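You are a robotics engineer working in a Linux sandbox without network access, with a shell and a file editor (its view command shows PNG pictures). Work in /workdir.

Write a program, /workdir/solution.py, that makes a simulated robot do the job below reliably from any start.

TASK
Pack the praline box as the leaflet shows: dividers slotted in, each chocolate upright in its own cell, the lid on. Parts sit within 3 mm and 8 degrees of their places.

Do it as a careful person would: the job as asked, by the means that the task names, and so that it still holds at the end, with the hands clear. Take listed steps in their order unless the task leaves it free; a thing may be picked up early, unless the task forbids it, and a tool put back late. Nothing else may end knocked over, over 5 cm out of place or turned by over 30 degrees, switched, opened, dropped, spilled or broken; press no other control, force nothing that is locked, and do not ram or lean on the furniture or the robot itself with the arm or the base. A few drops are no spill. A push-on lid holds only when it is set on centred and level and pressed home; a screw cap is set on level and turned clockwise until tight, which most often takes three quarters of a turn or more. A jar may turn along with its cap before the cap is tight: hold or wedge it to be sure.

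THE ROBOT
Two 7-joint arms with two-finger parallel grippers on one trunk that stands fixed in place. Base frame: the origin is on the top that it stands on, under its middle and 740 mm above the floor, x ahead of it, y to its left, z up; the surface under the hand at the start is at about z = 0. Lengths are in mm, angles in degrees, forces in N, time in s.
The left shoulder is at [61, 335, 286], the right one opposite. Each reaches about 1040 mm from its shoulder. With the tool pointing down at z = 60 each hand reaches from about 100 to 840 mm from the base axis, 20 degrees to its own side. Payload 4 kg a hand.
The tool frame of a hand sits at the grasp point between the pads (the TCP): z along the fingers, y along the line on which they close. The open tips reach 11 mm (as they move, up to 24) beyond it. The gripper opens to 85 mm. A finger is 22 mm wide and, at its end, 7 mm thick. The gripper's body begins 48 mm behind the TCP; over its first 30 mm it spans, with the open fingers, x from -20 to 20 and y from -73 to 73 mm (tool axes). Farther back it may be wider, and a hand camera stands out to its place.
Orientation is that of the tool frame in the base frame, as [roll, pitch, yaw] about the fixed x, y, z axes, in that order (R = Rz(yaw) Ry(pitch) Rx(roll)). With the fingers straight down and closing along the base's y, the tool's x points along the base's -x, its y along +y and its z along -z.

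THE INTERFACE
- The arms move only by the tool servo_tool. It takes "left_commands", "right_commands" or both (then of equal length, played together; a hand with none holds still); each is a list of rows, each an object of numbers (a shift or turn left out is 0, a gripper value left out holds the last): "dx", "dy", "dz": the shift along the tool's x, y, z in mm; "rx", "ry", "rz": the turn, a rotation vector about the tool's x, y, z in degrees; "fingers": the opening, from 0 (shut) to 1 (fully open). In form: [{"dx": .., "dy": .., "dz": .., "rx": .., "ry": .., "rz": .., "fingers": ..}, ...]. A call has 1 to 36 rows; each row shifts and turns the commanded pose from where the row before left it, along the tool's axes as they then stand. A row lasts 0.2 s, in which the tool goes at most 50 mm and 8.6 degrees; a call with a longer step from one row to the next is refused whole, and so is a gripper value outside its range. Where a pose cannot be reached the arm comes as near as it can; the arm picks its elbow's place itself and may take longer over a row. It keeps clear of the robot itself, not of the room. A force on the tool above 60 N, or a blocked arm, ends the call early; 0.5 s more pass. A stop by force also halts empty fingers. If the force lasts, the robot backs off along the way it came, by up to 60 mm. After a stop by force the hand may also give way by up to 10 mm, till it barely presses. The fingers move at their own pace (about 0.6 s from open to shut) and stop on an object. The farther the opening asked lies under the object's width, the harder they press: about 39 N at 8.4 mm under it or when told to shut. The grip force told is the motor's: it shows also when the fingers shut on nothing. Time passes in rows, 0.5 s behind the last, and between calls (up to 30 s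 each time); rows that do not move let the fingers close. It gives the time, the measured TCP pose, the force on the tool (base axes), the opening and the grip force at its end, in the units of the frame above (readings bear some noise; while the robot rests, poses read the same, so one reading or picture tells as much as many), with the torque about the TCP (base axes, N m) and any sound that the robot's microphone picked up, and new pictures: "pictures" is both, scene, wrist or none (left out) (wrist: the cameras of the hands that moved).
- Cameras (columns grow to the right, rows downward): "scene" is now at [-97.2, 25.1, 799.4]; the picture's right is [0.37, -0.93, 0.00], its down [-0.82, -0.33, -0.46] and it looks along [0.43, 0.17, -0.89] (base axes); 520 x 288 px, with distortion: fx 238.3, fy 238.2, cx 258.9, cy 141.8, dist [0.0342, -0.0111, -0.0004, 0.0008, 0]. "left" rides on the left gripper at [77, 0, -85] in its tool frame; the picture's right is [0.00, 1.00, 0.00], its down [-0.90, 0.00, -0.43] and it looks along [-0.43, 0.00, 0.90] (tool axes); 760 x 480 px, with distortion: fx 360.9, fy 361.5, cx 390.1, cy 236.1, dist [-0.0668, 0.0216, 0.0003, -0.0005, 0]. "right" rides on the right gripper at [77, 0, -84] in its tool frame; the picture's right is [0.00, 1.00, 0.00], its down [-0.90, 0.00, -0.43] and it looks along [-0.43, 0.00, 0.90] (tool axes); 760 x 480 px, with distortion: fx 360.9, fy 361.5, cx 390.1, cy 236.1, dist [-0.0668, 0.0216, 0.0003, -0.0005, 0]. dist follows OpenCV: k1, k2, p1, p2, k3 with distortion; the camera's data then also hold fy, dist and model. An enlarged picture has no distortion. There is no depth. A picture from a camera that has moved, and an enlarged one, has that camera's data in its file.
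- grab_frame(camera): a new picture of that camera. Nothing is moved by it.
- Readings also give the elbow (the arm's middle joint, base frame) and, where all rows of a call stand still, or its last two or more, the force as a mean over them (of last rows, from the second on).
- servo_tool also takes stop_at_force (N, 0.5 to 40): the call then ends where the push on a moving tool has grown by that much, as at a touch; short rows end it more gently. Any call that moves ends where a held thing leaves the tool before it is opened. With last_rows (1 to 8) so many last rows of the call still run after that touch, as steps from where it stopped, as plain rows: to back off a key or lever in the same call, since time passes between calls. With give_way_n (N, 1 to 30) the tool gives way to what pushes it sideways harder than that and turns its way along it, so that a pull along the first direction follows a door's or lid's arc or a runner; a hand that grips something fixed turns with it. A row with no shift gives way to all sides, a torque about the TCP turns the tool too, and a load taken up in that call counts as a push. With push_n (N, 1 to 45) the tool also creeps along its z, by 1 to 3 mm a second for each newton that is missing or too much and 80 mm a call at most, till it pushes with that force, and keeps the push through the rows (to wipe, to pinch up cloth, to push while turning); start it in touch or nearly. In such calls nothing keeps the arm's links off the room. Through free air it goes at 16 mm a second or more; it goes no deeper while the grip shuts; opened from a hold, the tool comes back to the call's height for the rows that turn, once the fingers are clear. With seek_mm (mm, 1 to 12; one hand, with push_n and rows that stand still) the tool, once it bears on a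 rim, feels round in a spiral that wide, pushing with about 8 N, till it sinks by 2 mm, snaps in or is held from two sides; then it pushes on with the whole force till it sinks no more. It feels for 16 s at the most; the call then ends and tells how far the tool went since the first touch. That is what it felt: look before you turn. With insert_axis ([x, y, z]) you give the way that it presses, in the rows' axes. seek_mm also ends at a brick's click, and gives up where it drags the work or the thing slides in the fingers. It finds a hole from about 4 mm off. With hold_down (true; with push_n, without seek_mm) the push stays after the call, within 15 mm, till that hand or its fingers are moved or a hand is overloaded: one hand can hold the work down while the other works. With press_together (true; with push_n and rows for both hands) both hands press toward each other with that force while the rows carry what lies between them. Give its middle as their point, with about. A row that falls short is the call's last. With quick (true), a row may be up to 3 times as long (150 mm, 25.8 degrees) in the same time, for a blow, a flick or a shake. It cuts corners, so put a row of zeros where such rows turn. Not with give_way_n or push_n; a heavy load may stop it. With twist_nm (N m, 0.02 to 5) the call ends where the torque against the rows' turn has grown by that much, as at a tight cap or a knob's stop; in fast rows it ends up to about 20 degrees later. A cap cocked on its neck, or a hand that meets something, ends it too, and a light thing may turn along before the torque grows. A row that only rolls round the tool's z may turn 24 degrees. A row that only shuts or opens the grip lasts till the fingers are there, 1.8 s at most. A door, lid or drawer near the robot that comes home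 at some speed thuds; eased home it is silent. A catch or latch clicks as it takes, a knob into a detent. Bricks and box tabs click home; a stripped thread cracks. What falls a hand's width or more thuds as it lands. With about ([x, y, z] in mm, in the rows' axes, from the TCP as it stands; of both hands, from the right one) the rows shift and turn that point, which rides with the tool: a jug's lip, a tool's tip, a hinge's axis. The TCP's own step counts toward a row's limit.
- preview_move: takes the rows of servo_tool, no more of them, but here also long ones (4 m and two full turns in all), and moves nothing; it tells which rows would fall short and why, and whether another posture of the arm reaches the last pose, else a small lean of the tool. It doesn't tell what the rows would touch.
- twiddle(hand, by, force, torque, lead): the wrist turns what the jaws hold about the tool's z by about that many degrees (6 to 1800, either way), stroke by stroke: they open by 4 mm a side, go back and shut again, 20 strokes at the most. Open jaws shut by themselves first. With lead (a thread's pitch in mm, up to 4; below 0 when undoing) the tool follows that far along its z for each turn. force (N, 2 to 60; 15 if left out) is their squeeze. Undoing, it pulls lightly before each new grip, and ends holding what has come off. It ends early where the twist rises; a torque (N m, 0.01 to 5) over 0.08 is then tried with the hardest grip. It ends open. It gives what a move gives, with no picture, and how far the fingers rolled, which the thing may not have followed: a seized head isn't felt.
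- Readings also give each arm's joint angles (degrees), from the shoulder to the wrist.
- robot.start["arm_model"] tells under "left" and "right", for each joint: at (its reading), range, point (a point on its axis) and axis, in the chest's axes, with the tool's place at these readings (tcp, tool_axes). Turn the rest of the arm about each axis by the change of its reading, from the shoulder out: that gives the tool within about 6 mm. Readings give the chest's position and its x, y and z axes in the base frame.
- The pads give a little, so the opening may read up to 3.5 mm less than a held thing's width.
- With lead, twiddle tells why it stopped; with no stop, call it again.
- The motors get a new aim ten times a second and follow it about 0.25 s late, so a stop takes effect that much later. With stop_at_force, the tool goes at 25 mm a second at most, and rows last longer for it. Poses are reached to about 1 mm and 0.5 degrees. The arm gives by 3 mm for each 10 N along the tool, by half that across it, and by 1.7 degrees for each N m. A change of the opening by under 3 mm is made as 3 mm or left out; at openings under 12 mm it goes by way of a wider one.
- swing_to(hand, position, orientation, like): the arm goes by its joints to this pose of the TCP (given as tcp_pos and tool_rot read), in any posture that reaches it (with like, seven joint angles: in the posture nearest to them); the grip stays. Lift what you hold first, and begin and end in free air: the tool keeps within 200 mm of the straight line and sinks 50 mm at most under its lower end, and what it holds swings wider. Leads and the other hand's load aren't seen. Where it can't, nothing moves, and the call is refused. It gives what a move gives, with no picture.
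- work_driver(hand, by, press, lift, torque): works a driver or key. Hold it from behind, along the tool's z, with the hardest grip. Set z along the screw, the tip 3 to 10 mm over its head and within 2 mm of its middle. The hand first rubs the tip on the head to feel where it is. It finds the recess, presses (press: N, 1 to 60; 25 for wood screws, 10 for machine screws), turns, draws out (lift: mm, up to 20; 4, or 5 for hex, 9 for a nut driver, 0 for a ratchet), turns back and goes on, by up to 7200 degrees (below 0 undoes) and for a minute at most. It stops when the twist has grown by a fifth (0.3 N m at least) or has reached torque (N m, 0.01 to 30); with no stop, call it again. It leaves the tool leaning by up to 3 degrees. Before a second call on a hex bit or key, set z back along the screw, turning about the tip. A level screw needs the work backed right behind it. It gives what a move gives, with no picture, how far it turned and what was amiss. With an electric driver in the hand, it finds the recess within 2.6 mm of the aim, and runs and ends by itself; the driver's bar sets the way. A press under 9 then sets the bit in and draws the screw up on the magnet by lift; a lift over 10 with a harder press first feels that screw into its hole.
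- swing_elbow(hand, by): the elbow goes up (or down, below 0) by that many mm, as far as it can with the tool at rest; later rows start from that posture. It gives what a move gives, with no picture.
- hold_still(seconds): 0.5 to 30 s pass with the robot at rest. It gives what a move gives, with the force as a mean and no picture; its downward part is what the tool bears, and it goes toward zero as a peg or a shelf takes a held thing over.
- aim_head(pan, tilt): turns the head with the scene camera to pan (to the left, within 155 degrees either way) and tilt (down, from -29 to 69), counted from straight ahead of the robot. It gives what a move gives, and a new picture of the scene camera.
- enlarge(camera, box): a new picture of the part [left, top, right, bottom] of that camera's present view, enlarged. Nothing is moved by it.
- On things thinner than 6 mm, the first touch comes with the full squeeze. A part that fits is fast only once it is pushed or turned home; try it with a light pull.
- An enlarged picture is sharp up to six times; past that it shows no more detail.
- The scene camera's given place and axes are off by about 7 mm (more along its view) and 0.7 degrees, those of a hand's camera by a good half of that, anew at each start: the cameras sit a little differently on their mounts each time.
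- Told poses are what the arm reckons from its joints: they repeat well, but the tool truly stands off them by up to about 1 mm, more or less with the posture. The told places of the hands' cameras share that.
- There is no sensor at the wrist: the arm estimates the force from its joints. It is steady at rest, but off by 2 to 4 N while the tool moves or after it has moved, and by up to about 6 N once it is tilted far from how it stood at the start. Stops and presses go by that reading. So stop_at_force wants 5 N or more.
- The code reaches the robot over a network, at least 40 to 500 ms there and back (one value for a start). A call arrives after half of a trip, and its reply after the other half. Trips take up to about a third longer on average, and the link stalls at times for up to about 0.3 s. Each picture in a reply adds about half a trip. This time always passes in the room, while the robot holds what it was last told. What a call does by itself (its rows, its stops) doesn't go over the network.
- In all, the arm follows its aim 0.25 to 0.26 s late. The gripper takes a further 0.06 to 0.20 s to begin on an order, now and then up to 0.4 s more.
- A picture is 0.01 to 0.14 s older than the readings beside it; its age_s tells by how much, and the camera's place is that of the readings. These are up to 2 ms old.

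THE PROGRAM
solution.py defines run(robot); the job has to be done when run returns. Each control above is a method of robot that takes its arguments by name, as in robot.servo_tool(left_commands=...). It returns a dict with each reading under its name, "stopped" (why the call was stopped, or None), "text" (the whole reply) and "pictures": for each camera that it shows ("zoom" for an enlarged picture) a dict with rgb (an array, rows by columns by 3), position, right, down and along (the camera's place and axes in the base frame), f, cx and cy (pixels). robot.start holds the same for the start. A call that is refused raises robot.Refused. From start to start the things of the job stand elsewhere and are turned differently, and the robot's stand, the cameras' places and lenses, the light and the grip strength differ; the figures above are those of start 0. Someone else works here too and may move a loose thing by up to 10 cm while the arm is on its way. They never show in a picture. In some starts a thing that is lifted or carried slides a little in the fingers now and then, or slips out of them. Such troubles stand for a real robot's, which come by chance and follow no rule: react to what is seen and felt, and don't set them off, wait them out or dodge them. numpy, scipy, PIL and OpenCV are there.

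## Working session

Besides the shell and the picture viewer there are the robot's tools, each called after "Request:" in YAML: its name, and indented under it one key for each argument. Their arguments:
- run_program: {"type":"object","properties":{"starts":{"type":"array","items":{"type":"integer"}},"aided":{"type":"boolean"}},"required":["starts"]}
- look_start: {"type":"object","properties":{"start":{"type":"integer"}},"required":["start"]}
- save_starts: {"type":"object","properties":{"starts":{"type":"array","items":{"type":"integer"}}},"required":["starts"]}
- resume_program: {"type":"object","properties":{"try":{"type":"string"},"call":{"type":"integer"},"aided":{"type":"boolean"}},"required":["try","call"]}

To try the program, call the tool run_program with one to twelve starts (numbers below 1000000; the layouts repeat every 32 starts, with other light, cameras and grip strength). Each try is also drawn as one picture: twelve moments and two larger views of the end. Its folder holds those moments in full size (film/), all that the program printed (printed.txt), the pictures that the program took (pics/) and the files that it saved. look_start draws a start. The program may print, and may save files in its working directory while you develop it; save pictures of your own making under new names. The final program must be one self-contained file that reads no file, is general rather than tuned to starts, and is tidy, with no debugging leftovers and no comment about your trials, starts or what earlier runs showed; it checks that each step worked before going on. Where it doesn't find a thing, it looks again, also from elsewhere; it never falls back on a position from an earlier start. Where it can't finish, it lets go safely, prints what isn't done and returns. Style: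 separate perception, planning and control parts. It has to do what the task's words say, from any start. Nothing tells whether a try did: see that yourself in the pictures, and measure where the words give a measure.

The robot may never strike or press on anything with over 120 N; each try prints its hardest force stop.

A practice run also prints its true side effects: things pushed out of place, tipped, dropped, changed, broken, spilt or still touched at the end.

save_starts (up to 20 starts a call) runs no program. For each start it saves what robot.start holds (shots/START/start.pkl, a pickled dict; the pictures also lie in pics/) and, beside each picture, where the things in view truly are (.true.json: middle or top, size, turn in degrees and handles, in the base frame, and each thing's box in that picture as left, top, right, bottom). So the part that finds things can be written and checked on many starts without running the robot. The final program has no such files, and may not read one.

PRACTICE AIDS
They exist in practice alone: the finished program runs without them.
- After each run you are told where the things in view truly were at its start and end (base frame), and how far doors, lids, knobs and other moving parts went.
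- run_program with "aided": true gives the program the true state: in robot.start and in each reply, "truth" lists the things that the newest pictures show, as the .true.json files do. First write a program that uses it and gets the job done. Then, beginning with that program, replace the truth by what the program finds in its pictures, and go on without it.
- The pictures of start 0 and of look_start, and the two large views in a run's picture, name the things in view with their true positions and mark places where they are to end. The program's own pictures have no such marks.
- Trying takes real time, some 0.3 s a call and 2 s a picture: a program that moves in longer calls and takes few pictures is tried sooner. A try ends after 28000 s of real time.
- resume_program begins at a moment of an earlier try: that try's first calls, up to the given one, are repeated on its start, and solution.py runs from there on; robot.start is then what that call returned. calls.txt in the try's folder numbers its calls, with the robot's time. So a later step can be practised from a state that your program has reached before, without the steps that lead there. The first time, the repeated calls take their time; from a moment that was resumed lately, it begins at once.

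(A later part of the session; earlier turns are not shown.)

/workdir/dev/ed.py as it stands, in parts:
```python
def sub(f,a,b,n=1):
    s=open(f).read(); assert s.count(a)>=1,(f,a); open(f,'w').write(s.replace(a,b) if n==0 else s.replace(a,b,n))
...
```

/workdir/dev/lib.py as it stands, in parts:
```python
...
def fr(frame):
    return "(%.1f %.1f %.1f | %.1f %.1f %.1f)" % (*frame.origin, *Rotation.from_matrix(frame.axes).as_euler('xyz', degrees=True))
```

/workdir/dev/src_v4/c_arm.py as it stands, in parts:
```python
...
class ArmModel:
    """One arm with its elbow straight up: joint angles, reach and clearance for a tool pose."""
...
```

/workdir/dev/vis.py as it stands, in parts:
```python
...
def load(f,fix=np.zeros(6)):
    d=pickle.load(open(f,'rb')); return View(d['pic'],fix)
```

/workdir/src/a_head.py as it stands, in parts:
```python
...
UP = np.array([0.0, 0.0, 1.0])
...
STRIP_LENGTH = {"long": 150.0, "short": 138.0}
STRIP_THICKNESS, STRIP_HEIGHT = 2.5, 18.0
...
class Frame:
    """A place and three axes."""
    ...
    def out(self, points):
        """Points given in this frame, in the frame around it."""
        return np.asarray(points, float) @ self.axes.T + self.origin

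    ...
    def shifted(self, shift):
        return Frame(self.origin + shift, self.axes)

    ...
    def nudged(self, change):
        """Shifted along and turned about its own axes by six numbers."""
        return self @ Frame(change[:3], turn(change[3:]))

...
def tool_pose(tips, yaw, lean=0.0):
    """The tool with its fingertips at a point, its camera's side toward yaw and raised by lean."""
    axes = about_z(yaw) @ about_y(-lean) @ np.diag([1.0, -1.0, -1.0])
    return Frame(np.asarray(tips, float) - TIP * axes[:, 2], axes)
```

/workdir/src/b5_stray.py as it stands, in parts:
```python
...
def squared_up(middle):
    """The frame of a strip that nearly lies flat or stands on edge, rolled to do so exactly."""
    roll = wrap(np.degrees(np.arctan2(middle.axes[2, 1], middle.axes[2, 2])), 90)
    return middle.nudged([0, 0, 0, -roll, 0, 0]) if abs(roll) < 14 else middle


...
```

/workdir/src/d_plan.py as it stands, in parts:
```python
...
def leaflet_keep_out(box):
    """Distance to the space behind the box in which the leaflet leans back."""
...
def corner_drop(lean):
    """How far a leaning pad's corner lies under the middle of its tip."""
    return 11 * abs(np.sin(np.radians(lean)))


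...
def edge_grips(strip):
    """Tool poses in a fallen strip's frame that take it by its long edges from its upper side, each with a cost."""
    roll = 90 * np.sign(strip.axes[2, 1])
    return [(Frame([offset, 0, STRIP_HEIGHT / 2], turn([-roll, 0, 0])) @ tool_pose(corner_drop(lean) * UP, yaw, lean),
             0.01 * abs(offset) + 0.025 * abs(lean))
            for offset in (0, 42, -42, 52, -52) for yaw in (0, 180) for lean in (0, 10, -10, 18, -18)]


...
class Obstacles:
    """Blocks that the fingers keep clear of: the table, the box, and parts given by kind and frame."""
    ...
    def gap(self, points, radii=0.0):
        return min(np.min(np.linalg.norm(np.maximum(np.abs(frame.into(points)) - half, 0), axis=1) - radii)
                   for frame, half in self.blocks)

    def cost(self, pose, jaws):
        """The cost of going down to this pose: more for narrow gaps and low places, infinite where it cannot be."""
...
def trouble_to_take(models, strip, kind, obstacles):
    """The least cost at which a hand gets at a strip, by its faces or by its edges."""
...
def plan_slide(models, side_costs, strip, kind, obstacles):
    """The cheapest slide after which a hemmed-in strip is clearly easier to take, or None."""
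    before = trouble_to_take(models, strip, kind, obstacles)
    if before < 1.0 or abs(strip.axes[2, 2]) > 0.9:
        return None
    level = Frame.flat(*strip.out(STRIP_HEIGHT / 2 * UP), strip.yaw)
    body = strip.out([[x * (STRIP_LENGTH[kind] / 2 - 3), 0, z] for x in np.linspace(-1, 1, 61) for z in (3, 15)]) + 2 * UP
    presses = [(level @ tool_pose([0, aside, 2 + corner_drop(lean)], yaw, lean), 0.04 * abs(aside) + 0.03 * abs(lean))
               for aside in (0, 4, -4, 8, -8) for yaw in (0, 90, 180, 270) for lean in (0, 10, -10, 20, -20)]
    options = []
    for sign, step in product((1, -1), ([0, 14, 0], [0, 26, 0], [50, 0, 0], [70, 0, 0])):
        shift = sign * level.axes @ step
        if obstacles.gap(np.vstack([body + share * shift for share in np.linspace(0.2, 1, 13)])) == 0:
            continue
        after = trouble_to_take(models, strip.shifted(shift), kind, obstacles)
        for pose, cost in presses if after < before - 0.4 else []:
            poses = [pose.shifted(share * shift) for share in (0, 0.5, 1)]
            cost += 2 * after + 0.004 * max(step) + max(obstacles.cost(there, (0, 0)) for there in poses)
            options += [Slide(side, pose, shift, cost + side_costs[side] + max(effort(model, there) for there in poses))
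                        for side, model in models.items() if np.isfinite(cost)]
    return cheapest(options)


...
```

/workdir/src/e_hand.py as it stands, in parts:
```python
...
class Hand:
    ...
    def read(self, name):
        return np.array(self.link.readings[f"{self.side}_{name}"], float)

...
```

```bash
cd /workdir; grep -h FORCE runs/036*/log.txt | cut -c1-200; for s in 160 169 155; do echo == $s; grep -E 'FALL|SETBACK|SLIP|strays|plan|touch|press|slid|grip|meeting|taken|SHORT|standing' runs/036_start$s/log.txt | cut -c1-210 | awk '!seen[substr($0,index($0,"]"))]++' | head -$([ $s = 155 ] && echo 40 || echo 14); done
```

```text
[233 422] FORCE servo_tool stopped in row 1 (right hand): the force on the tool passed its limit at 60 N (the readings are from after the stop); th
[347 677] FORCE servo_tool stopped in row 1 (right hand): the force on the tool passed its limit at 60 N (the readings are from after the stop); th
== 160
[39 84] plan lid left 0.02 [ 0.    0.   22.46] 176.87 5.0 176.94
[48 104]   grip 15.8 23.7 (-0.1 -1.8 44.5 | 180.0 -5.0 90.1) [ 1.8 -0.8  0.6]
[52 111] FALL lid shifted [-13.98   0.76   0.  ]
[52 111] plan long left 0.17 [ 0.    0.   10.71] 86.73 -10.0 -90.0
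[57 123]   standing 3 (185.6 541.3 13.0 | 0.0 0.0 86.9) (251.7 537.7 13.0 | 0.0 0.0 86.9) (284.8 535.9 13.0 | 0.0 0.0 86.9)
[60 130]   grip 2.3 18.5 (4.2 0.1 34.1 | -179.9 10.0 -0.1) [3.9 0.6 0.1]
[64 135] FALL long 14 25 (232.2 536.0 47.2 | 25.3 -0.2 87.0)
[65 137] SETBACK long divider test drop
[92 188] strays [237.13 535.69  25.  ] (250.6 536.3 18.0 | 72.8 0.1 -93.1) (234.0 537.0 21.3 | 45.4 0.3 86.9) TRUE 241 537 21 y-93 t90 TRUE 241 537 21 y-93 t90
[92 188] SETBACK long divider it lies where the fingers cannot take it
[119 247] strays [237.13 535.69  25.  ] (250.7 536.7 17.8 | 72.5 -0.1 -93.1) TRUE 241 537 21 y-93 t90
[146 306] strays [237.13 535.69  25.  ] (250.8 536.5 18.2 | 73.9 -0.1 -93.1) TRUE 241 537 21 y-93 t90
[172 365] strays [237.13 535.69  25.  ] (250.5 536.5 17.8 | -72.2 -0.1 86.9) (233.9 536.9 21.2 | 45.7 0.0 86.9) TRUE 241 537 21 y-93 t90 TRUE 241 537 21 y-93 t90
[200 427] strays [237.13 535.69  25.  ] (250.6 536.3 17.9 | -72.8 -0.1 86.9) (233.9 537.1 21.2 | 46.2 -0.0 86.9) TRUE 241 537 21 y-93 t90 TRUE 241 537 21 y-93 t90
== 169
[23 50] plan lid right 0.02 [ 0.    0.   22.46] 6.21 5.0 6.15
[30 64]   grip 15.9 36.5 (0.1 -1.9 46.0 | -179.9 -5.1 90.2) [-0.6 -0.8  1.6]
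[34 71] FALL lid shifted [-17.9   -1.93   0.  ]
[34 71] plan long right 0.01 [0.   0.   9.76] 95.95 5.0 -90.0
[39 87]   standing 2 (270.7 68.9 13.0 | 0.0 0.0 96.1) (303.6 72.5 13.0 | 0.0 0.0 96.1)
[42 93]   grip 2.4 31.8 (-2.1 -0.7 32.0 | 180.0 -4.7 -0.1) [0.5 0.  0.1]
[46 99] FALL long 50 25 (287.3 71.3 34.7 | 25.7 -0.4 95.9)
[47 100] SETBACK long divider test drop
[72 145] strays [291.64  71.94  25.  ] (303.0 72.6 21.2 | 90.0 0.2 -83.7) (204.6 62.9 12.8 | 0.0 0.1 -83.9) TRUE 294 71 21 y-84 t90
[72 145] SETBACK long divider it lies where the fingers cannot take it
[98 198] strays [291.64  71.94  25.  ] (302.9 72.5 21.0 | 90.0 0.2 -83.7) (204.8 62.7 12.9 | 0.0 0.2 -83.9) TRUE 294 71 21 y-84 t90
[124 250] strays [291.64  71.94  25.  ] (302.9 72.6 21.1 | 90.0 0.1 -83.7) (299.2 72.0 11.0 | 49.4 -0.2 -83.8) (204.8 62.8 13.0 | 0.0 0.3 -83.9) TRUE 294 71 21 y-84 t90 TRUE 294 71 21 y-84 t90
[150 302] strays [291.64  71.94  25.  ] (302.9 72.5 21.3 | 90.0 0.1 -83.7) (204.8 62.8 13.2 | -0.0 0.2 -83.9) TRUE 294 71 21 y-84 t90
[176 353] strays [291.64  71.94  25.  ] (302.9 72.6 21.0 | 90.0 0.2 -83.6) (204.9 62.6 13.1 | 0.0 0.3 -83.9) TRUE 294 71 21 y-84 t90
== 155
[41 83] plan long right 0.2 [ 0.    0.   12.56] 101.21 20.0 90.0
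[46 91]   standing 2 (262.4 419.1 13.0 | 0.0 0.0 101.2) (294.8 425.5 13.0 | 0.0 0.0 101.2)
[49 97]   grip 2.2 28.8 (-8.0 -0.5 34.1 | 180.0 -19.9 0.0) [ 0.8 -1.5  2.1]
[54 103] SHORT right [3.56 3.56] None [ 63.4  85.3  -7.5   2.2 -21.5  88.7  33.3] [ 62.56  86.7    0.     0.   -31.72  92.05  32.7 ]
[54 103] FALL long 18 25 (244.8 415.5 34.5 | 21.7 -0.2 101.1)
[55 104] SETBACK long divider test drop
[58 108] SHORT right [9.14 0.4 ] None [ 63.6  81.8  -2.3   1.7 -26.6  91.8  31.4] [ 63.62  81.9    0.     0.   -29.08  93.64  30.65]
[60 112] SHORT right [133.62  33.9 ] None [ 63.5  79.5   0.3   2.  -29.5  93.3  30.5] [74.95 39.21  0.   64.51  0.   54.28  0.  ]
[62 114] SHORT right [60.34  0.39] None [ 63.4  77.9   1.1   2.1 -30.3  94.3  29.8] [ 63.57  74.3    0.     0.   -29.58  99.57  26.92]
[102 193] strays [249.82 416.29  25.  ] (263.1 418.8 22.0 | 90.0 0.1 -78.5) (246.0 415.5 20.4 | -39.9 0.2 -78.4) (198.6 406.0 12.6 | 0.0 -0.1 -78.6) TRUE 253 417 21 y-79 t90 TRUE 253 417 21 y-79 t90
[102 193] SETBACK long divider it lies where the fingers cannot take it
[129 258] strays [249.82 416.29  25.  ] (262.5 418.7 17.6 | 74.8 0.1 -78.5) (199.0 404.2 12.8 | 0.0 0.3 -78.6) TRUE 253 417 21 y-79 t90
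[153 321] strays [249.82 416.29  25.  ] (263.0 418.9 21.6 | 90.0 0.4 -78.4) (198.6 405.9 11.9 | -0.0 0.7 -78.6) TRUE 253 417 21 y-79 t90
[178 387] strays [249.82 416.29  25.  ] (263.1 418.8 21.9 | 90.0 0.2 -78.5) (256.7 417.9 8.0 | 37.6 0.2 -78.5) (198.6 406.2 13.0 | 0.0 0.3 -78.5) TRUE 253 417 21 y-79 t90 TRUE 253 417 21 y-79 t90
[178 387] plan slide left 2.57 (254.2 417.0 49.3 | 180.0 20.0 11.5) [ 13.95 -68.59   0.  ]
[182 405]   touch [-0.08  0.51 -0.36] [ 1.6 -0.5  0.6]
[183 406]   press [-0.08  0.51 -0.46] [ 1.4 -0.6  2.6]
[184 410]   slid [ 14.62 -67.19  -0.46] [-0.3  2.5  3.3]
[185 412] SETBACK long divider it lay hemmed in and had to be slid clear
[208 464] strays [260.48 347.4   25.  ] (258.1 350.5 21.9 | -90.0 -0.3 -78.5) (199.1 405.9 13.6 | 0.0 0.2 -78.6) TRUE 266 352 21 y-79 t90
[208 464] plan handover right 0.43 [42.  0.  9.] 0.05 [0.  0.  8.8] 0.0 (400.0 -110.0 170.0 | -45.0 0.0 0.0)
[218 498]   edge grip 17.8 17.8 (41.7 0.8 9.2 | 90.0 -78.5 0.3) [-0.3 -3.9  7.3]
[219 499] SLIP [274.62 311.38  30.1 ] 11.5 0.1 stopped in row 3 (right hand): the held thing left the tool; the commanded pose is now the measured one 5
[219 499] SETBACK long divider it slipped out of the fingers
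[246 548] strays [260.48 347.4   25.  ] (257.1 350.2 21.8 | -90.0 -0.4 -79.3) (198.9 406.0 13.0 | -0.0 0.3 -78.6) TRUE 265 352 21 y-79 t90
[246 548] plan handover right 0.44 [42.  0.  9.] 0.05 [0.  0.  8.8] 0.0 (400.0 -110.0 170.0 | -45.0 0.0 0.0)
[255 580]   edge grip 17.8 19.6 (40.8 0.7 8.6 | 90.0 -79.3 0.4) [-2.1 -3.   5. ]
[256 581] SLIP [272.78 311.07  31.3 ] 14.1 0.0 stopped in row 3 (right hand): the held thing left the tool; the commanded pose is now the measured one 5
[280 628] strays [260.48 347.4   25.  ] (254.8 349.8 21.7 | -90.0 -0.4 -79.8) (198.8 406.1 12.9 | 0.0 0.1 -78.6) TRUE 263 352 21 y-80 t90
[280 628] plan handover right 0.45 [42.  0.  9.] 0.05 [0.  0.  8.8] 0.0 (400.0 -110.0 170.0 | -45.0 0.0 0.0)
[289 661]   edge grip 17.8 16.8 (40.5 0.5 10.1 | 90.0 -79.8 0.4) [-0.8 -5.4  7.2]
[290 662] SLIP [271.27 311.21  30.8 ] 10.4 0.1 stopped in row 3 (right hand): the held thing left the tool; the commanded pose is now the measured one 5
```

```bash
cd /workdir && for s in 182 166; do echo == $s; grep -E 'FALL|FORCE|SETBACK|SLIP|strays|plan|touch|press|slid|grip|meeting|taken|SHORT|standing|END' runs/036_start$s/log.txt | cut -c1-190 | head -$([ $s = 182 ] && echo 42 || echo 85); done
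```

```text
== 182
[54 109] plan long right 0.01 [0.   0.   9.76] 96.93 5.0 90.0
[59 118]   standing 3 (226.9 284.6 13.0 | 0.0 0.0 96.4) (292.7 292.1 13.0 | 0.0 0.0 96.4) (259.8 288.3 13.0 | 0.0 0.0 96.4)
[62 123]   grip 2.4 26.0 (-1.5 -0.3 32.8 | -179.8 -5.0 0.1) [ 0.9  3.1 -0.2]
[66 128] FALL long 14 25 (207.6 286.4 35.4 | 25.1 -0.1 96.2)
[67 129] SETBACK long divider test drop
[75 141] END long TRUE 228 285 22 y-84 t8 TRUE 325 -15 34 y-90 t0
[87 156] strays [211.35 287.22  25.  ] (226.2 288.1 21.5 | 90.0 -0.2 -83.4) (209.0 286.5 21.4 | -37.8 -0.2 -83.4) TRUE 228 285 22 y-84 t8 TRUE 217 288 21 y-84 t90
[87 156] plan twin (226.9 284.6 13.0 | 0.0 0.0 96.4)
[87 156] plan stray right 0.01 [0.   0.   9.76] 5.0
[91 172]   touch (1.5 0.1 -1.7 | 0.1 -0.2 0.1) [1.7 1.  3.1]
[93 174]   grip 2.4 26.4 (0.6 0.0 35.7 | -179.9 -4.8 -0.1) [-1.4  1.9  1.3]
[107 194] END long TRUE 347 -14 31 y-90 t0 TRUE 325 -14 34 y-90 t0
[111 200] END long TRUE 347 -14 31 y-90 t0 TRUE 325 -14 34 y-90 t0
[123 217] strays [226.2  288.14  25.  ] (206.6 286.2 21.5 | -90.0 0.2 -83.7) TRUE 216 288 21 y-84 t90
[123 217] plan handover right 0.42 [42.  0.  9.] 0.05 [0.  0.  8.8] 0.0 (400.0 -110.0 170.0 | -45.0 0.0 0.0)
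[125 227] SHORT right [730.19 168.  ] None [ 59.3  62.1 -10.   12.    0.9 117.5 145.5] [-30.18   7.62   0.    94.43  -3.11  75.27  48.91]
[130 244] SHORT left [5.53 0.25] None [ 14.3  38.5 -36.2  99.1  10.3  51.9  96.4] [ 37.09  33.27   0.    99.53 -16.43  53.31 120.94]
[152 288] SETBACK long divider the fingers closed on nothing
[155 291] SHORT right [6.43 0.31] None [ 56.8  53.9 -40.1  65.8  33.4  70.9   0.9] [74.42 47.97  0.   67.47 -0.08 64.38 21.91]
[162 301] END long TRUE 347 -14 31 y-90 t0 TRUE 325 -14 34 y-90 t0
[174 317] strays [226.2  288.14  25.  ] (206.1 287.5 21.3 | -90.0 0.2 -83.8) TRUE 215 289 21 y-84 t90
[174 317] plan handover right 0.71 [42.   -1.91  9.  ] 0.05 [0.  0.  8.8] 0.0 (330.0 110.0 170.0 | -45.0 0.0 0.0)
[177 330] SHORT right [729.86 168.07] None [ 59.2  61.9 -10.7  12.3   1.5 117.4 145.3] [-30.16   7.67   0.    94.38  -3.11  75.27  48.88]
[190 362]   edge grip 18.0 17.6 (40.4 -2.0 7.3 | 90.0 -83.8 -0.2) [0.3 0.5 6.1]
[195 373]   meeting (-0.0 -0.3 0.0 | -0.0 0.0 -0.1) TRUE 328 116 176 y-1 t45 (330.2 116.2 177.0 | -45.2 -0.4 -0.0)
[198 379]   taken 2.4 [1.5 0.5 0.1] [3.1 0.8 0.4]
[206 396] FALL long 50 25 (336.7 144.8 168.7 | -20.7 -0.5 -0.1)
[207 397] SETBACK long divider test drop
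[216 410] END long TRUE 347 -14 31 y-90 t0 TRUE 325 -14 34 y-90 t0
[233 439] strays [336.87 148.19  25.  ] (335.1 131.7 1.3 | 90.0 -0.2 7.1) TRUE 335 123 1 y7 t90
[233 439] plan handover right 1.48 [-42.   0.   9.] 0.05 [0.  0.  8.8] 0.0 (400.0 -110.0 170.0 | -45.0 0.0 0.0)
[241 472]   touch (-0.1 0.4 -15.2 | 0.0 0.2 0.2) [-1.3  1.8  3. ]
[241 472] SETBACK long divider the fingers met something
[249 485] END long TRUE 346 -16 31 y-90 t0 TRUE 325 -16 34 y-90 t0
[264 507] strays [336.87 148.19  25.  ] (333.5 131.4 1.0 | 90.0 -0.1 7.0) TRUE 335 123 1 y7 t90
[264 507] plan handover left 1.64 [42.  0.  9.] 0.05 [0.  0.  8.8] 0.0 (330.0 0.0 170.0 | 45.0 0.0 0.0)
[271 532]   touch (1.1 0.0 -15.6 | -0.2 -0.1 0.0) [-0.7  0.1 -0.7]
[271 532] SETBACK long divider the fingers met something
[279 544] END long TRUE 346 -16 31 y-90 t0 TRUE 325 -16 34 y-90 t0
[294 570] strays [336.87 148.19  25.  ] (335.1 131.5 0.9 | 90.0 -0.3 7.1) TRUE 335 123 1 y7 t90
[294 570] plan handover left 1.58 [42.  0.  9.] 0.05 [0.  0.  8.8] 0.0 (400.0 110.0 170.0 | 45.0 0.0 0.0)
[303 600]   touch (-1.1 -0.6 -15.7 | 0.2 -0.1 0.0) [-1.6  0.6 -0.1]
== 166
[31 55] plan lid right 0.02 [ 0.    0.   22.46] -3.72 5.0 -4.17
[40 68]   grip 16.1 38.8 (-0.6 -1.9 44.8 | 179.9 -4.9 90.2) [ 0.1 -0.3  0.5]
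[44 74] FALL lid shifted [-20.95   1.47   0.  ]
[44 74] plan long right 0.01 [0.   0.   9.76] 86.37 5.0 -90.0
[50 90]   standing 3 (159.8 104.2 13.0 | 0.0 0.0 86.0) (192.8 101.9 13.0 | 0.0 0.0 86.0) (225.8 99.6 13.0 | 0.0 0.0 86.0)
[53 94]   grip 2.3 32.8 (-1.6 0.1 33.3 | 179.8 -4.9 0.0) [-1.9  0.   0.9]
[57 99] FALL long 14 25 (141.5 112.4 35.4 | 25.0 -0.0 86.1)
[58 100] SETBACK long divider test drop
[69 118] END long TRUE 161 105 22 y-94 t3 TRUE 325 -215 34 y-90 t0
[90 147] strays [145.77 111.83  25.  ] (141.3 112.1 20.5 | 90.0 0.1 85.9) TRUE 151 112 21 y-94 t90
[90 147] plan twin (159.8 104.2 13.0 | 0.0 0.0 86.0)
[90 147] plan stray right 0.01 [0.   0.   9.76] 5.0
[96 163]   grip 2.3 33.1 (-1.5 -1.1 34.6 | 179.9 -4.7 -0.2) [-0.7 -0.6  7.5]
[113 190] END long TRUE 348 -215 31 y90 t0 TRUE 325 -215 34 y-90 t0
[119 197] END long TRUE 348 -215 31 y90 t0 TRUE 325 -215 34 y-90 t0
[140 227] strays [141.25 112.08  25.  ] (139.5 112.8 21.2 | 90.0 0.0 85.8) TRUE 149 112 21 y-94 t90
[140 227] plan handover right 0.42 [-42.   0.   9.] 0.05 [0.  0.  8.8] 0.0 (400.0 -110.0 170.0 | -45.0 0.0 0.0)
[143 243] SHORT right [82.44 24.65] None [-175.1  -23.7  -91.1   95.7  -26.5   81.8   51.2] [-66.98   6.6    0.    92.81  -0.    80.59   6.98]
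[172 304]   edge grip 13.6 9.7 (-44.6 -2.3 7.6 | -90.0 -85.8 -180.0) [-1.5 -1.5 12.8]
[173 306] SLIP [151.59 154.49  30.5 ] 14.7 0.9 stopped in row 3 (right hand): the held thing left the tool; the commanded pose is now the measured one 5
[173 306] SETBACK long divider it slipped out of the fingers
[182 321] END long TRUE 348 -215 31 y90 t0 TRUE 325 -215 34 y-90 t0
[197 343] strays [141.25 112.08  25.  ] (134.5 113.4 21.2 | 90.0 -0.1 87.2) TRUE 145 113 21 y-93 t90
[197 343] SETBACK long divider it lies where the fingers cannot take it
[205 364] END long TRUE 348 -215 31 y90 t0 TRUE 325 -215 34 y-90 t0
[221 389] strays [141.25 112.08  25.  ] (134.5 113.3 21.5 | 90.0 -0.1 87.3) TRUE 145 113 21 y-93 t90
[221 389] plan handover right 0.42 [42.  0.  9.] 0.05 [0.  0.  8.8] 0.0 (400.0 -110.0 170.0 | -45.0 0.0 0.0)
[231 421]   touch (-0.1 0.5 -3.2 | 0.1 -0.2 0.2) [-0.7  0.2  2.3]
[233 422] FORCE servo_tool stopped in row 1 (right hand): the force on the tool passed its limit at 60 N (the readings are from after the stop); th
[233 422] SETBACK long divider the fingers closed on nothing
[244 438] END long TRUE 348 -215 31 y90 t0 TRUE 325 -215 34 y-90 t0
[266 482] strays [141.25 112.08  25.  ] (130.3 113.7 24.5 | 105.4 -0.1 85.7) TRUE 140 113 21 y-94 t90
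[266 482] plan handover right 0.01 [0. 0. 9.] 0.41 [30.   0.   8.8] 0.0 (400.0 0.0 170.0 | -45.0 0.0 0.0)
[275 512]   touch (-0.9 -1.3 -7.3 | 0.2 0.0 -0.0) [ 0.2 -1.4  2.2]
[275 512] SETBACK long divider the fingers met something
[283 529] END long TRUE 348 -215 31 y90 t0 TRUE 325 -215 34 y-90 t0
[302 568] strays [141.25 112.08  25.  ] (130.4 113.8 24.6 | 105.5 -0.0 85.6) TRUE 140 113 21 y-94 t90
[302 568] plan handover left 0.42 [-42.   0.   9.] 0.14 [0.   0.   9.76] 5.0 (400.0 -110.0 170.0 | 45.0 0.0 0.0)
[308 594]   touch (-0.5 0.6 -7.7 | -0.1 -0.1 -0.2) [-0.4  0.3  0.4]
[308 594] SETBACK long divider the fingers met something
[317 607] END long TRUE 348 -215 31 y90 t0 TRUE 325 -215 34 y-90 t0
[338 647] strays [141.25 112.08  25.  ] (130.0 113.8 22.2 | -90.0 -0.1 -94.4) TRUE 140 113 21 y-94 t90
[338 647] plan handover right 0.52 [-52.   0.   9.] 0.05 [0.  0.  8.8] 0.0 (400.0 -110.0 170.0 | -45.0 0.0 0.0)
[347 677] FORCE servo_tool stopped in row 1 (right hand): the force on the tool passed its limit at 60 N (the readings are from after the stop); th
[347 677] SETBACK long divider the fingers closed on nothing
[350 681] SHORT right [6.47 0.52] None [ 73.5  37.  -11.8  90.4   8.7  53.3  -2.3] [80.48 36.86  0.   90.35  0.02 52.92  5.13]
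[357 692] END long TRUE 348 -215 31 y90 t0 TRUE 325 -215 34 y-90 t0
[376 732] strays [141.25 112.08  25.  ] (130.8 112.1 21.3 | -90.0 -0.6 -81.2) TRUE 141 113 21 y-81 t90
[376 732] plan handover right 0.3 [ 0.   -1.91  9.  ] 0.47 [30.    0.    9.76] -5.0 (400.0 110.0 170.0 | -45.0 0.0 0.0)
[385 762]   touch (-0.3 0.1 -3.0 | 0.0 -0.0 0.1) [-0.3 -0.1  2.1]
[387 764]   edge grip 17.9 17.9 (-0.7 -1.6 9.2 | 90.0 -81.2 0.6) [ 0.  -1.3  3.1]
[392 777]   meeting (0.0 -1.0 -0.0 | 0.0 0.0 0.7) TRUE 401 116 176 y0 t45 (400.0 114.8 176.9 | -45.1 0.4 0.2)
[395 782]   taken 2.3 [-2.6  0.6  0.9] [-1.3 -1.5  2.3]
[404 796] FALL long 14 25 (393.3 119.0 182.9 | -20.2 0.3 0.2)
[405 797] SETBACK long divider test drop
[413 807] END long TRUE 348 -215 31 y90 t0 TRUE 325 -215 34 y-90 t0
[430 840] strays [423.62 122.16  25.  ] (430.7 116.4 23.9 | 90.0 18.6 -4.0) TRUE 430 108 24 y-4 t90
[430 840] plan handover right 0.27 [ 0.   -1.91  9.  ] 0.47 [30.    0.    9.76] -5.0 (400.0 110.0 170.0 | -45.0 0.0 0.0)
[439 872]   edge grip 17.9 19.0 (-0.6 2.1 9.8 | -90.0 4.0 -161.4) [-0.5  0.5  1.6]
[445 886]   meeting (0.0 -1.5 -0.0 | 0.0 0.0 0.8) TRUE 400 116 178 y-180 t45 (399.6 114.5 177.6 | -45.0 0.3 0.4)
[448 891]   taken 2.3 [-0.4 -0.5  0.7] [-3.2 -2.   2.8]
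[466 922] END long TRUE 302 -217 31 y90 t0 TRUE 324 -216 34 y-90 t0
[466 922] plan short left 0.16 [0.   0.   9.76] 85.61 5.0 0.0
[470 929]   standing 0 (226.1 99.7 13.0 | 0.0 0.0 86.1)
[473 933]   grip 2.3 33.6 (-1.9 -0.5 32.8 | -179.9 -5.0 -0.2) [ 0.2 -0.6  2. ]
[477 938] FALL short 14 -25 (207.5 96.7 46.5 | -24.9 -0.2 85.8)
[478 939] SETBACK short divider test drop
[489 959] END short TRUE 226 101 22 y-94 t0 TRUE 324 -216 34 y-90 t0
[505 983] strays [203.13  96.76  25.  ] (206.3 96.4 21.7 | -90.0 0.1 86.2) TRUE 198 98 21 y-94 t90
[505 983] plan twin (226.1 99.7 13.0 | 0.0 0.0 86.1)
[505 983] SETBACK short divider it lies where the fingers cannot take it
[513 998] END short TRUE 226 101 22 y-94 t0 TRUE 324 -216 34 y-90 t0
[528 1020] strays [203.13  96.76  25.  ] (206.3 96.2 18.1 | -74.9 0.2 86.2) TRUE 198 98 21 y-94 t90
[528 1020] plan slide right 0.18 (197.6 96.8 45.5 | 180.0 0.0 176.2) [-13.97   0.92   0.  ]
[536 1053]   touch [-0.28  0.43  1.03] [0.3 0.2 3.9]
[537 1054]   press [-0.08  0.63  0.93] [0.9 0.5 5.8]
[538 1055]   slid [-13.28   2.53   0.93] [2.2 0.4 4.7]
[539 1056] SETBACK short divider it lay hemmed in and had to be slid clear
[548 1070] END short TRUE 226 101 22 y-94 t0 TRUE 324 -216 34 y-90 t0
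[565 1092] strays [183.35  98.09  25.  ] (193.4 98.5 21.0 | -90.0 0.1 86.2) TRUE 185 100 21 y-94 t90
[565 1092] plan handover left 0.55 [42.  0.  9.] 0.11 [0.   0.   9.76] -5.0 (400.0 0.0 170.0 | 45.0 0.0 0.0)
[571 1116]   touch (0.6 0.2 -3.6 | -0.0 0.1 0.1) [-1.   0.   1.1]
[573 1118]   edge grip 17.9 17.4 (43.2 0.4 9.0 | 90.0 86.2 179.9) [-1.   0.5  3.6]
[575 1124] SLIP [443.51  -3.63 176.41] 12.4 0.0 stopped in row 20 (left hand): the held thing left the tool; the commanded pose is now the measured one 20
[575 1124] SETBACK short divider it slipped out of the fingers
```

```bash
cd /workdir && sed -n '209,221p' runs/036_start155/calls.txt | tr '\n' ';'; echo; grep -E 'FALL|SETBACK|SLIP|strays|plan|touch|slid|grip|taken|END|in along|down along' runs/036_start181/log.txt | cut -c1-150 | sed -n '/FALL short/,$p' | head -32; echo; grep -hE 'edge grip' -A1 runs/0[23]*/log.txt | grep -v '^--' | paste - - | sed -E 's/\[[0-9]+ [0-9]+\] +//g' | awk '{s=($0 ~ /SLIP/)?"SLIP":"ok"; print s, $3, $4, $5, $6, $7}' | sort | awk '{printf "%s | ", $0} END {print ""}'
```

```text
209 476.4 s servo_tool;210 477.6 s servo_tool;211 478.5 s swing_elbow;212 487.2 s servo_tool;213 489.2 s servo_tool;214 491.5 s servo_tool;215 492.8 s servo_tool;216 494.6 s servo_tool;217 496.6 s servo_tool;218 498.2 s servo_tool;219 499.2 s servo_tool;220 500.0 s servo_tool;221 501.2 s servo_tool;
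[372 745] FALL short 44 -25 (285.1 119.9 46.8 | -24.6 0.0 87.7)
[373 746] SETBACK short divider test drop
[384 770] END short TRUE 329 -200 38 y96 t89 TRUE 324 -216 34 y-90 t0
[402 799] strays [281.04 120.06  25.  ] (284.4 119.9 39.8 | 90.0 -0.1 -91.8) TRUE 275 120 40 y-92 t90
[402 799] plan handover right 0.81 [-42.   0.   9.] 0.05 [0.  0.  8.8] 0.0 (400.0 -110.0 170.0 | -45.0 0.0 0.0)
[408 826]   touch (-0.1 1.2 -3.3 | -0.0 -0.1 -0.0) [ 1.8 -0.3  3.2]
[410 829]   edge grip 17.8 19.0 (-42.3 0.0 6.4 | 90.0 88.2 -0.1) [ 3.  -0.8  5.4]
[419 849]   taken 2.4 [ 0.   0.5 -0.8] [ 1.1 -4.   3.4]
[429 866]   in along -0.14 lat -0.98 -0.78 z 44.2 pitch -0.01 [-0.5  0.9  0.9]
[431 869]   down along 0.30 lat -1.05 -1.10 z 43.1 pitch -0.11 [0.  0.6 1.2]
[433 872]   down along 0.26 lat -0.05 -0.10 z 43.1 pitch -0.01 [0.1 0.7 1.2]
[435 874]   down along 0.16 lat -1.95 -2.00 z 42.9 pitch -0.01 [0.3 1.6 1.6]
[437 877]   down along 0.37 lat -0.06 -2.12 z 42.9 pitch -0.01 [-0.5  1.6  2. ]
[439 879]   down along 0.26 lat -1.43 0.29 z 42.8 pitch -0.01 [-1.2  1.5  2. ]
[441 882]   down along 0.27 lat 0.93 1.39 z 43.2 pitch -0.01 [-1.1  1.4  1.7]
[443 885]   down along 0.36 lat -3.37 -2.91 z 42.4 pitch -0.01 [-0.7  2.1  1.7]
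[449 891] END short TRUE 330 -197 39 y91 t90 TRUE 325 -216 34 y-90 t0
[449 891] SETBACK short divider it does not sit in its slots
[457 902] END short TRUE 330 -197 39 y91 t90 TRUE 325 -216 34 y-90 t0
[471 922] strays [ 324.25 -216.21   25.  ] (322.3 -197.2 38.6 | 90.0 -13.1 91.0) (326.3 -197.0 41.7 | 90.0 0.0 -0.1) TRUE 330 -197 39 y91 t90 TRUE 330
[471 922] plan handover right 1.0 [-42.    -1.91   9.  ] 0.01 [0.   0.   9.76] 5.0 (400.0 110.0 170.0 | -45.0 0.0 0.0)
[482 951]   edge grip 17.8 19.2 (-43.1 1.6 9.1 | 90.0 -89.0 -13.1) [ 0.1 -2.8  2.6]
[490 972]   taken 2.8 [-0.9  4.3 -1.6] [-0.1 -7.1  6.4]
[503 999]   in along 0.36 lat -0.10 0.18 z 45.1 pitch -0.01 [-2.2  1.  -0.2]
[505 1003]   down along 0.24 lat -0.25 -0.19 z 22.8 pitch 0.29 [0.6 0.8 3.3]
[511 1011] END short TRUE 325 -192 31 y180 t0 TRUE 325 -216 34 y-90 t0
[592 1165] SETBACK short divider it is not to be seen
[602 1183] END short TRUE 325 -192 31 y180 t0 TRUE 325 -216 34 y-90 t0
[619 1209] strays [ 325.56 -216.75   25.  ]
[703 1366] SETBACK short divider it is not to be seen
[713 1385] END short TRUE 325 -192 31 y180 t0 TRUE 325 -216 34 y-90 t0
[727 1406] strays [ 325.38 -216.49   25.  ]

SLIP 12.4 3.8 (-42.3 -2.5 1.8 | SLIP 13.6 9.7 (-44.6 -2.3 7.6 | SLIP 14.4 3.8 (-52.4 -3.4 12.9 | SLIP 17.2 18.0 (41.5 -1.2 9.3 | SLIP 17.6 18.7 (40.7 -0.3 10.4 | SLIP 17.6 19.1 (-0.5 -0.4 8.9 | SLIP 17.8 16.8 (40.5 0.5 10.1 | SLIP 17.8 17.8 (41.7 0.8 9.2 | SLIP 17.8 18.8 (39.8 0.1 8.0 | SLIP 17.8 19.1 (41.2 -0.4 9.7 | SLIP 17.8 19.6 (40.8 0.7 8.6 | SLIP 17.8 20.6 (50.8 0.2 8.9 | SLIP 17.9 17.4 (43.2 0.4 9.0 | SLIP 19.9 17.1 (-42.9 1.7 8.8 | SLIP 19.9 17.3 (-41.7 -2.0 11.1 | SLIP 20.3 17.4 (-42.4 2.9 11.2 | ok 17.8 16.2 (-41.1 0.5 7.1 | ok 17.8 17.2 (42.2 3.1 7.1 | ok 17.8 17.3 (42.7 2.0 8.5 | ok 17.8 19.0 (-42.3 0.0 6.4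 | ok 17.8 19.2 (-0.1 0.7 10.0 | ok 17.8 19.2 (-43.1 1.6 9.1 | ok 17.8 19.3 (0.8 -0.1 9.5 | ok 17.9 17.9 (-0.7 -1.6 9.2 | ok 17.9 18.2 (-52.3 -0.3 9.7 | ok 17.9 18.3 (-0.7 -3.0 9.5 | ok 17.9 19.0 (-0.6 2.1 9.8 | ok 18.0 14.3 (51.9 -4.3 8.8 | ok 18.0 17.6 (40.4 -2.0 7.3 | ok 18.0 18.6 (-0.5 -0.4 10.0 | ok 18.0 21.0 (0.5 -2.5 8.8 | ok 18.0 21.2 (-42.3 -3.9 7.0 | ok 18.1 16.3 (40.8 -2.9 11.0 | ok 18.1 16.6 (-41.6 4.8 8.9 | ok 18.1 16.7 (-41.0 5.1 10.8 | ok 18.1 16.9 (2.4 -3.6 8.3 | ok 18.1 17.1 (-42.2 -1.4 5.8 | ok 18.1 17.8 (-45.8 -0.7 8.9 | ok 18.1 18.1 (-41.4 -1.0 10.1 | ok 18.1 18.9 (-39.4 -3.1 9.3 | ok 18.1 19.0 (-50.3 -0.5 9.2 | ok 18.1 19.2 (-43.9 0.3 4.0 | ok 18.1 19.3 (-0.9 2.1 13.5 | ok 18.1 19.8 (-41.5 3.0 9.7 | ok 18.1 19.9 (-41.0 0.6 8.9 | ok 18.1 20.0 (-41.1 -0.4 6.9 | ok 18.1 20.0 (40.5 -3.0 9.4 | ok 18.1 20.1 (42.1 2.9 12.2 | ok 18.1 20.4 (43.0 1.8 9.2 | ok 18.1 20.8 (-41.9 -2.1 9.5 | ok 18.1 20.9 (40.1 -4.4 9.2 | ok 18.1 21.1 (-41.0 -1.8 7.2 | ok 18.1 21.2 (1.5 -3.5 8.9 | ok 18.2 16.7 (0.2 -4.9 9.0 | ok 18.2 17.3 (-0.4 -2.5 8.1 | ok 18.2 17.3 (-5.9 -1.2 8.5 | ok 18.2 17.7 (-42.4 4.4 8.7 | ok 18.2 24.7 (-0.6 1.9 8.1 | ok 20.4 19.1 (-53.0 -1.7 11.0 | 
```

```bash
cd /workdir && grep -E 'FALL|SETBACK|SLIP|strays|plan|touch|slid|grip|taken|END|standing|ODD|held' runs/036_start181/log.txt | cut -c1-170 | sed -n '1,/FALL short/p' | tail -42
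```

```text
[89 176]   slid [-15.69   0.98   1.08] [ 2.  -0.6  4.7]
[91 179] SETBACK long divider it lay hemmed in and had to be slid clear
[96 187]    ODD long divider strip [134.0, 131.0, 21.0] -92.0 90
[102 200] END long TRUE 176 129 22 y-93 t0 TRUE 325 -215 34 y-90 t0
[124 233] strays [129.18 130.67  25.  ] (142.3 130.2 21.8 | -90.0 -0.0 87.7) TRUE 134 131 21 y-92 t90
[124 233] plan handover right 0.0 [0. 0. 9.] 0.41 [30.   0.   8.8] 0.0 (400.0 0.0 170.0 | -45.0 0.0 0.0)
[154 314]   touch (0.1 -0.3 -2.5 | 0.2 -0.3 0.2) [ 0.5 -1.5  2.8]
[156 316]   edge grip 17.8 19.2 (-0.1 0.7 10.0 | 90.0 87.7 0.0) [ 2. -1.  4.]
[165 335]   taken 2.4 [-1.5  2.9 -0.1] [ 0.2 -3.4  2.3]
[173 354]   held (0.8 0.7 0.0 | 0.0 0.0 0.3) 0 2.4 TRUE 338 -205 74 y90 t1
[176 357]   held (0.0 -0.4 -0.0 | 0.0 0.0 -0.4) 0 2.4 TRUE 347 -216 55 y90 t1
[193 382] END long TRUE 347 -217 31 y90 t0 TRUE 325 -216 34 y-90 t0
[195 392] plan long right 0.23 [ 0.    0.   10.71] 87.51 10.0 -90.0
[201 405]   standing 2 (208.1 127.6 13.0 | 0.0 0.0 87.5) (241.2 126.2 13.0 | 0.0 0.0 87.5)
[204 411]   grip 2.4 23.3 (-3.4 0.1 33.9 | -179.8 -10.3 -0.4) [-0.6 -2.7  3.6]
[208 416] FALL long 44 -25 (218.7 131.3 47.1 | -24.8 -0.4 87.5)
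[209 417] SETBACK long divider test drop
[213 422]    ODD long divider strip [214.0, 130.0, 27.0] -93.0 46
[213 422]    ODD short divider strip [208.0, 128.0, 22.0] -93.0 10
[218 432] END long TRUE 347 -217 31 y90 t0 TRUE 325 -216 34 y-90 t0
[238 475] strays [213.85 131.14  25.  ]
[253 505] strays [ 325.37 -216.52   25.  ]
[275 557] strays [175.06 129.1   25.  ]
[275 557] plan long right 0.09 [ 0.    0.   10.71] 87.42 10.0 -90.0
[281 580]   standing 1 (239.6 128.7 13.0 | 0.0 0.0 87.6)
[284 586]   grip 4.9 29.0 (-3.4 -1.3 37.1 | 179.6 -10.1 0.3) [ 4.8 -2.5  8.9]
[287 594]   held (3.9 -1.9 -0.0 | 0.0 0.0 -1.2) 0 4.9 TRUE 309 -207 81 y90 t2
[290 598]   held (0.0 -0.4 0.0 | -0.0 0.0 0.0) 0 4.9 TRUE 301 -215 61 y91 t2
[312 629] END long TRUE 300 -215 40 y91 t7 TRUE 324 -215 34 y-90 t0
[312 629] SETBACK long divider it does not sit in its slots
[316 636]    ODD long divider strip [300.0, -215.0, 40.0] 91.0 7
[320 645] END long TRUE 300 -215 40 y91 t7 TRUE 324 -215 34 y-90 t0
[338 680] strays [ 324.76 -216.9    25.  ] (301.4 -214.5 30.8 | 0.0 -7.0 91.1) TRUE 300 -215 40 y91 t7
[338 680] plan stray left 0.13 [0.   0.   9.76] 5.0
[347 708]   grip 4.9 29.0 (-2.1 0.4 31.9 | -179.7 -4.9 0.4) [ 0.5  1.4 -0.1]
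[350 711]   held (-0.5 0.1 0.0 | 0.0 0.0 0.3) 0 3.5 TRUE 311 -203 72 y90 t1
[353 715]   held (0.0 1.2 0.0 | 0.0 0.0 0.2) 0 2.4 TRUE 302 -216 53 y90 t1
[361 727] END long TRUE 301 -216 31 y90 t0 TRUE 324 -216 34 y-90 t0
[361 727] plan short left 0.05 [0.   0.   9.76] 87.43 5.0 0.0
[365 734]   standing 0
[368 740]   grip 2.4 23.1 (-1.6 0.6 32.2 | 180.0 -5.0 0.1) [-0.3  1.3  0.7]
[372 745] FALL short 44 -25 (285.1 119.9 46.8 | -24.6 0.0 87.7)
```

```bash
cd /workdir && cat dev/t44.py | head -40; sed -n 1,40p dev/lib.py
```

```text
exec(open('dev/lib.py').read())
import time
S=pickle.load(open('runs/030_start181/start.pkl','rb'))
models={s:ArmModel(S,s) for s in('left','right')}
box=Frame.flat(325,-215,0,0)
for m in models.values(): m.keep_out=leaflet_keep_out(box)
lid=Frame.flat(344,121,20,-3)
def flat(x,y,yaw): return Frame.flat(x,y,21.25,yaw).nudged([0,0,0,90,0,0]).nudged([0,0,-9,0,0,0])
st=[('short',Frame.flat(242,126,13,87)),('short',Frame.flat(209,127,13,87))]
for kind,strip,standing in (('short',flat(229,119,86),st[:1]),('long',flat(225,125,87),st),('long',flat(196,125,87),st),('long',flat(180,125,87),st),('short',flat(255,119,87),st[:1])):
    ob=Obstacles(box,[('lid',lid)]+standing); t0=time.time()
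    print(trouble_to_take(models,strip,kind,ob))
    s=plan_slide(models,{'left':0,'right':0},strip,kind,ob)
    print(s and (s.side,fr(s.pose),s.shift.round(),s.cost),time.time()-t0)
    if s: strip=strip.shifted(s.shift)
    h=plan_handover(models,strip,kind,turns([slot_frame(kind,1)]),box,ob); print('   ',h and (h.give.side,h.give.cost,h.give.grip.tips.round(),h.cost),time.time()-t0)
print(lid_shift(lid,np.array([258,126,22.])),lid_shift(lid,np.array([242,126,22.])))
exec(open('dev/ds.py').read())
import os
class DBG:
    say=staticmethod(lambda *a: print(*[np.round(x,2) if isinstance(x,float) else x for x in a]))
for f in sorted(os.listdir('src')):
    if f[0] in 'abc': exec(open(f'src/{f}').read())
CAL=pickle.load(open('dev/cal.pkl','rb'))
def views(st,tags=None):
    D,T=dataset(st)
    for d in D:
        if tags is None or d['tag'] in tags:
            v=View(d['pic'],Frame(*d['tool']),d['width'],*CAL[st,d['side']]); v.truth=d['truth']; v.tag=d['tag']; v.st=st; yield v
exec(open('src/d_plan.py').read())
def run_views(run):
    d=glob.glob(f'runs/{run}*')[0] if not os.path.isdir(f'runs/{run}') else f'runs/{run}'
    M=pickle.load(open(d+'/meta.pkl','rb')); F=[f for f in sorted(glob.glob(d+'/pics/*.png'),key=lambda f:int(os.path.basename(f).split('_')[0])) if int(os.path.basename(f).split('_')[0])>0]
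    F=F[len(F)-len(M):]
    class L(dict):
        def __missing__(s,c):
            m,f=s.idx[c]; v=View({**m['pic'],'rgb':cv2.imread(f)[:,:,::-1]},Frame(*m['tool']),m['width'],m['mount'],m['gains']); v.truth=m['truth']; v.tag=m['tag']; v.meta=m; s[c]=v; return v
    l=L(); l.idx={m['call']:(m,f) for m,f in zip(M,F)}; return l
def true_frame(v,name,near=None,dz=0):
    c=[t for t in v.truth if name in t['name']]; near=v.tool.tips if near is None else near
    t=min(c,key=lambda t:np.linalg.norm(t['centre']-near)); return Frame.flat(*t['centre'],t['yaw']).raised(dz)
def draw(v,frame,matches,im=None):
    im=v.rgb.clip(0,255).astype(np.uint8).copy() if im is None else im
    for m in matches:
        for q,p,ok in zip(v.project(frame.out(m.points)),m.pixels,m.found):
            if np.abs(q).max()>2000: continue
            cv2.circle(im,tuple(int(round(a)) for a in q),0,(0,80,255),-1)
            if ok: cv2.circle(im,tuple(int(round(a)) for a in p),0,(255,0,0),-1)
    return im
def fr(frame):
    return "(%.1f %.1f %.1f | %.1f %.1f %.1f)" % (*frame.origin, *Rotation.from_matrix(frame.axes).as_euler('xyz', degrees=True))
```

```bash
cd /workdir && python3 - <<'E'
exec(open('dev/ed.py').read())
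p = 'src/d_plan.py'
sub(p, '0.01 * abs(offset) + 0.025 * abs(lean))', '0.03 * abs(offset) + 0.025 * abs(lean))')
sub(p, '([0, 14, 0], [0, 26, 0], [50, 0, 0], [70, 0, 0])', '([0, 14, 0], [0, 26, 0], [50, 0, 0], [72, 0, 0], [95, 0, 0])')
sub('src/b5_stray.py', '''    return middle.nudged([0, 0, 0, -roll, 0, 0]) if abs(roll) < 14 else middle''',
 '''    return middle.nudged([0, 0, 0, -roll, 0, 0]) if abs(roll) < (14 if abs(middle.axes[2, 2]) > 0.7 else 22) else middle''')
E
cat > dev/t45.py <<'E'
exec(open('dev/lib.py').read())
import time
def flat(x,y,z,yaw,roll=90): return Frame([x,y,z],Rotation.from_euler('xyz',[roll,0,yaw],degrees=True).as_matrix())
cases={
 169:(Frame.flat(325,-215,0,0),Frame.flat(398,84,20,7),flat(302.9,72.5,21.1,-83.7),[('short',Frame.flat(270.7,68.9,13,96.1)),('short',Frame.flat(303.6,72.5,13,96.1)),('long',Frame.flat(204.8,62.8,13,96.1))]),
 160:(Frame.flat(325,185,0,0),Frame.flat(374,532,20,-3),flat(251,536.5,20.7,-93.1),[('short',Frame.flat(251.7,537.7,13,86.9)),('short',Frame.flat(284.8,535.9,13,86.9)),('long',Frame.flat(185.6,541.3,13,86.9))]),
 155:(Frame.flat(325,85,0,0),Frame.flat(396,446,20,11),flat(263.1,418.8,22,-78.5),[('short',Frame.flat(262.4,419.1,13,101.2)),('short',Frame.flat(294.8,425.5,13,101.2)),('long',Frame.flat(198.6,406,13,101.2))]),
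}
for st,(box,lid,strip,standing) in cases.items():
    S=pickle.load(open(f'runs/036_start{st}/start.pkl','rb'))
    models={s:ArmModel(S,s) for s in('left','right')}
    for m in models.values(): m.keep_out=leaflet_keep_out(box)
    kind='long'
    ob=Obstacles(box,[('lid',lid)]+standing); t0=time.time()
    print(st,'before',trouble_to_take(models,strip,kind,ob))
    level = Frame.flat(*strip.out(STRIP_HEIGHT / 2 * UP), strip.yaw)
    body = strip.out([[x * (STRIP_LENGTH[kind] / 2 - 3), 0, z] for x in np.linspace(-1, 1, 61) for z in (3, 15)]) + 2 * UP
    for sign, step in product((1, -1), ([0, 14, 0], [0, 26, 0], [50, 0, 0], [72, 0, 0], [95,0,0])):
        shift = sign * level.axes @ step
        g=obstacles_gap=ob.gap(np.vstack([body + share * shift for share in np.linspace(0.2, 1, 13)]))
        if g>0:
            pr=min(max(ob.cost((level @ tool_pose([0, aside, 2 + corner_drop(lean)], yaw, lean)).shifted(s*shift),(0,0)) for s in (0,.5,1)) for aside in (0,4,-4,8,-8) for yaw in (0,90) for lean in (0,10,-10))
            print('  ',sign,step,round(g,1),'after',round(trouble_to_take(models, strip.shifted(shift), kind, ob),2),'press',round(pr,2))
    s=plan_slide(models,{'left':0,'right':0},strip,kind,ob)
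    print('  ->',s and (s.side,fr(s.pose),s.shift.round(),s.cost),time.time()-t0)
E
python3 dev/t45.py
```

```text
169 before inf
   1 [50, 0, 0] 2.2 after 1.56 press 0.34
   1 [72, 0, 0] 2.2 after 1.26 press 0.34
   1 [95, 0, 0] 2.2 after 0.58 press 0.34
   -1 [0, 14, 0] 1.9 after inf press inf
   -1 [50, 0, 0] 2.2 after 1.56 press 0.38
   -1 [72, 0, 0] 2.2 after 1.26 press 0.38
   -1 [95, 0, 0] 2.3 after 0.62 press 0.37
  -> ('right', '(286.0 70.6 46.1 | 180.0 0.0 6.3)', array([ 10., -94.,   0.]), np.float64(2.2483793084983152)) 2.1622493267059326
160 before inf
   1 [50, 0, 0] 2.4 after 1.8 press 0.0
   1 [72, 0, 0] 2.4 after 1.71 press 0.0
   1 [95, 0, 0] 2.4 after 0.5 press 0.0
   -1 [0, 14, 0] 5.2 after inf press 0.0
   -1 [0, 26, 0] 7.6 after inf press 0.0
   -1 [50, 0, 0] 2.4 after 1.26 press 0.0
   -1 [72, 0, 0] 2.4 after 1.26 press 0.0
   -1 [95, 0, 0] 2.4 after 0.0 press 0.0
  -> ('left', '(234.0 537.4 45.7 | 180.0 0.0 -3.1)', array([ 5., 95.,  0.]), np.float64(1.0063233140157464)) 2.3653299808502197
155 before inf
   1 [50, 0, 0] 0.8 after 1.33 press 0.2
   1 [72, 0, 0] 0.8 after 1.26 press 0.21
   1 [95, 0, 0] 0.8 after 0.04 press 0.2
   -1 [0, 14, 0] 3.6 after inf press 0.15
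   -1 [0, 26, 0] 6.0 after inf press 0.15
   -1 [50, 0, 0] 0.8 after 1.62 press 0.15
   -1 [72, 0, 0] 0.8 after 1.52 press 0.15
   -1 [95, 0, 0] 0.8 after 0.34 press 0.15
  -> ('left', '(254.1 417.0 49.4 | 180.0 20.0 11.5)', array([ 19., -93.,   0.]), np.float64(1.9084318114160392)) 2.241048574447632
```

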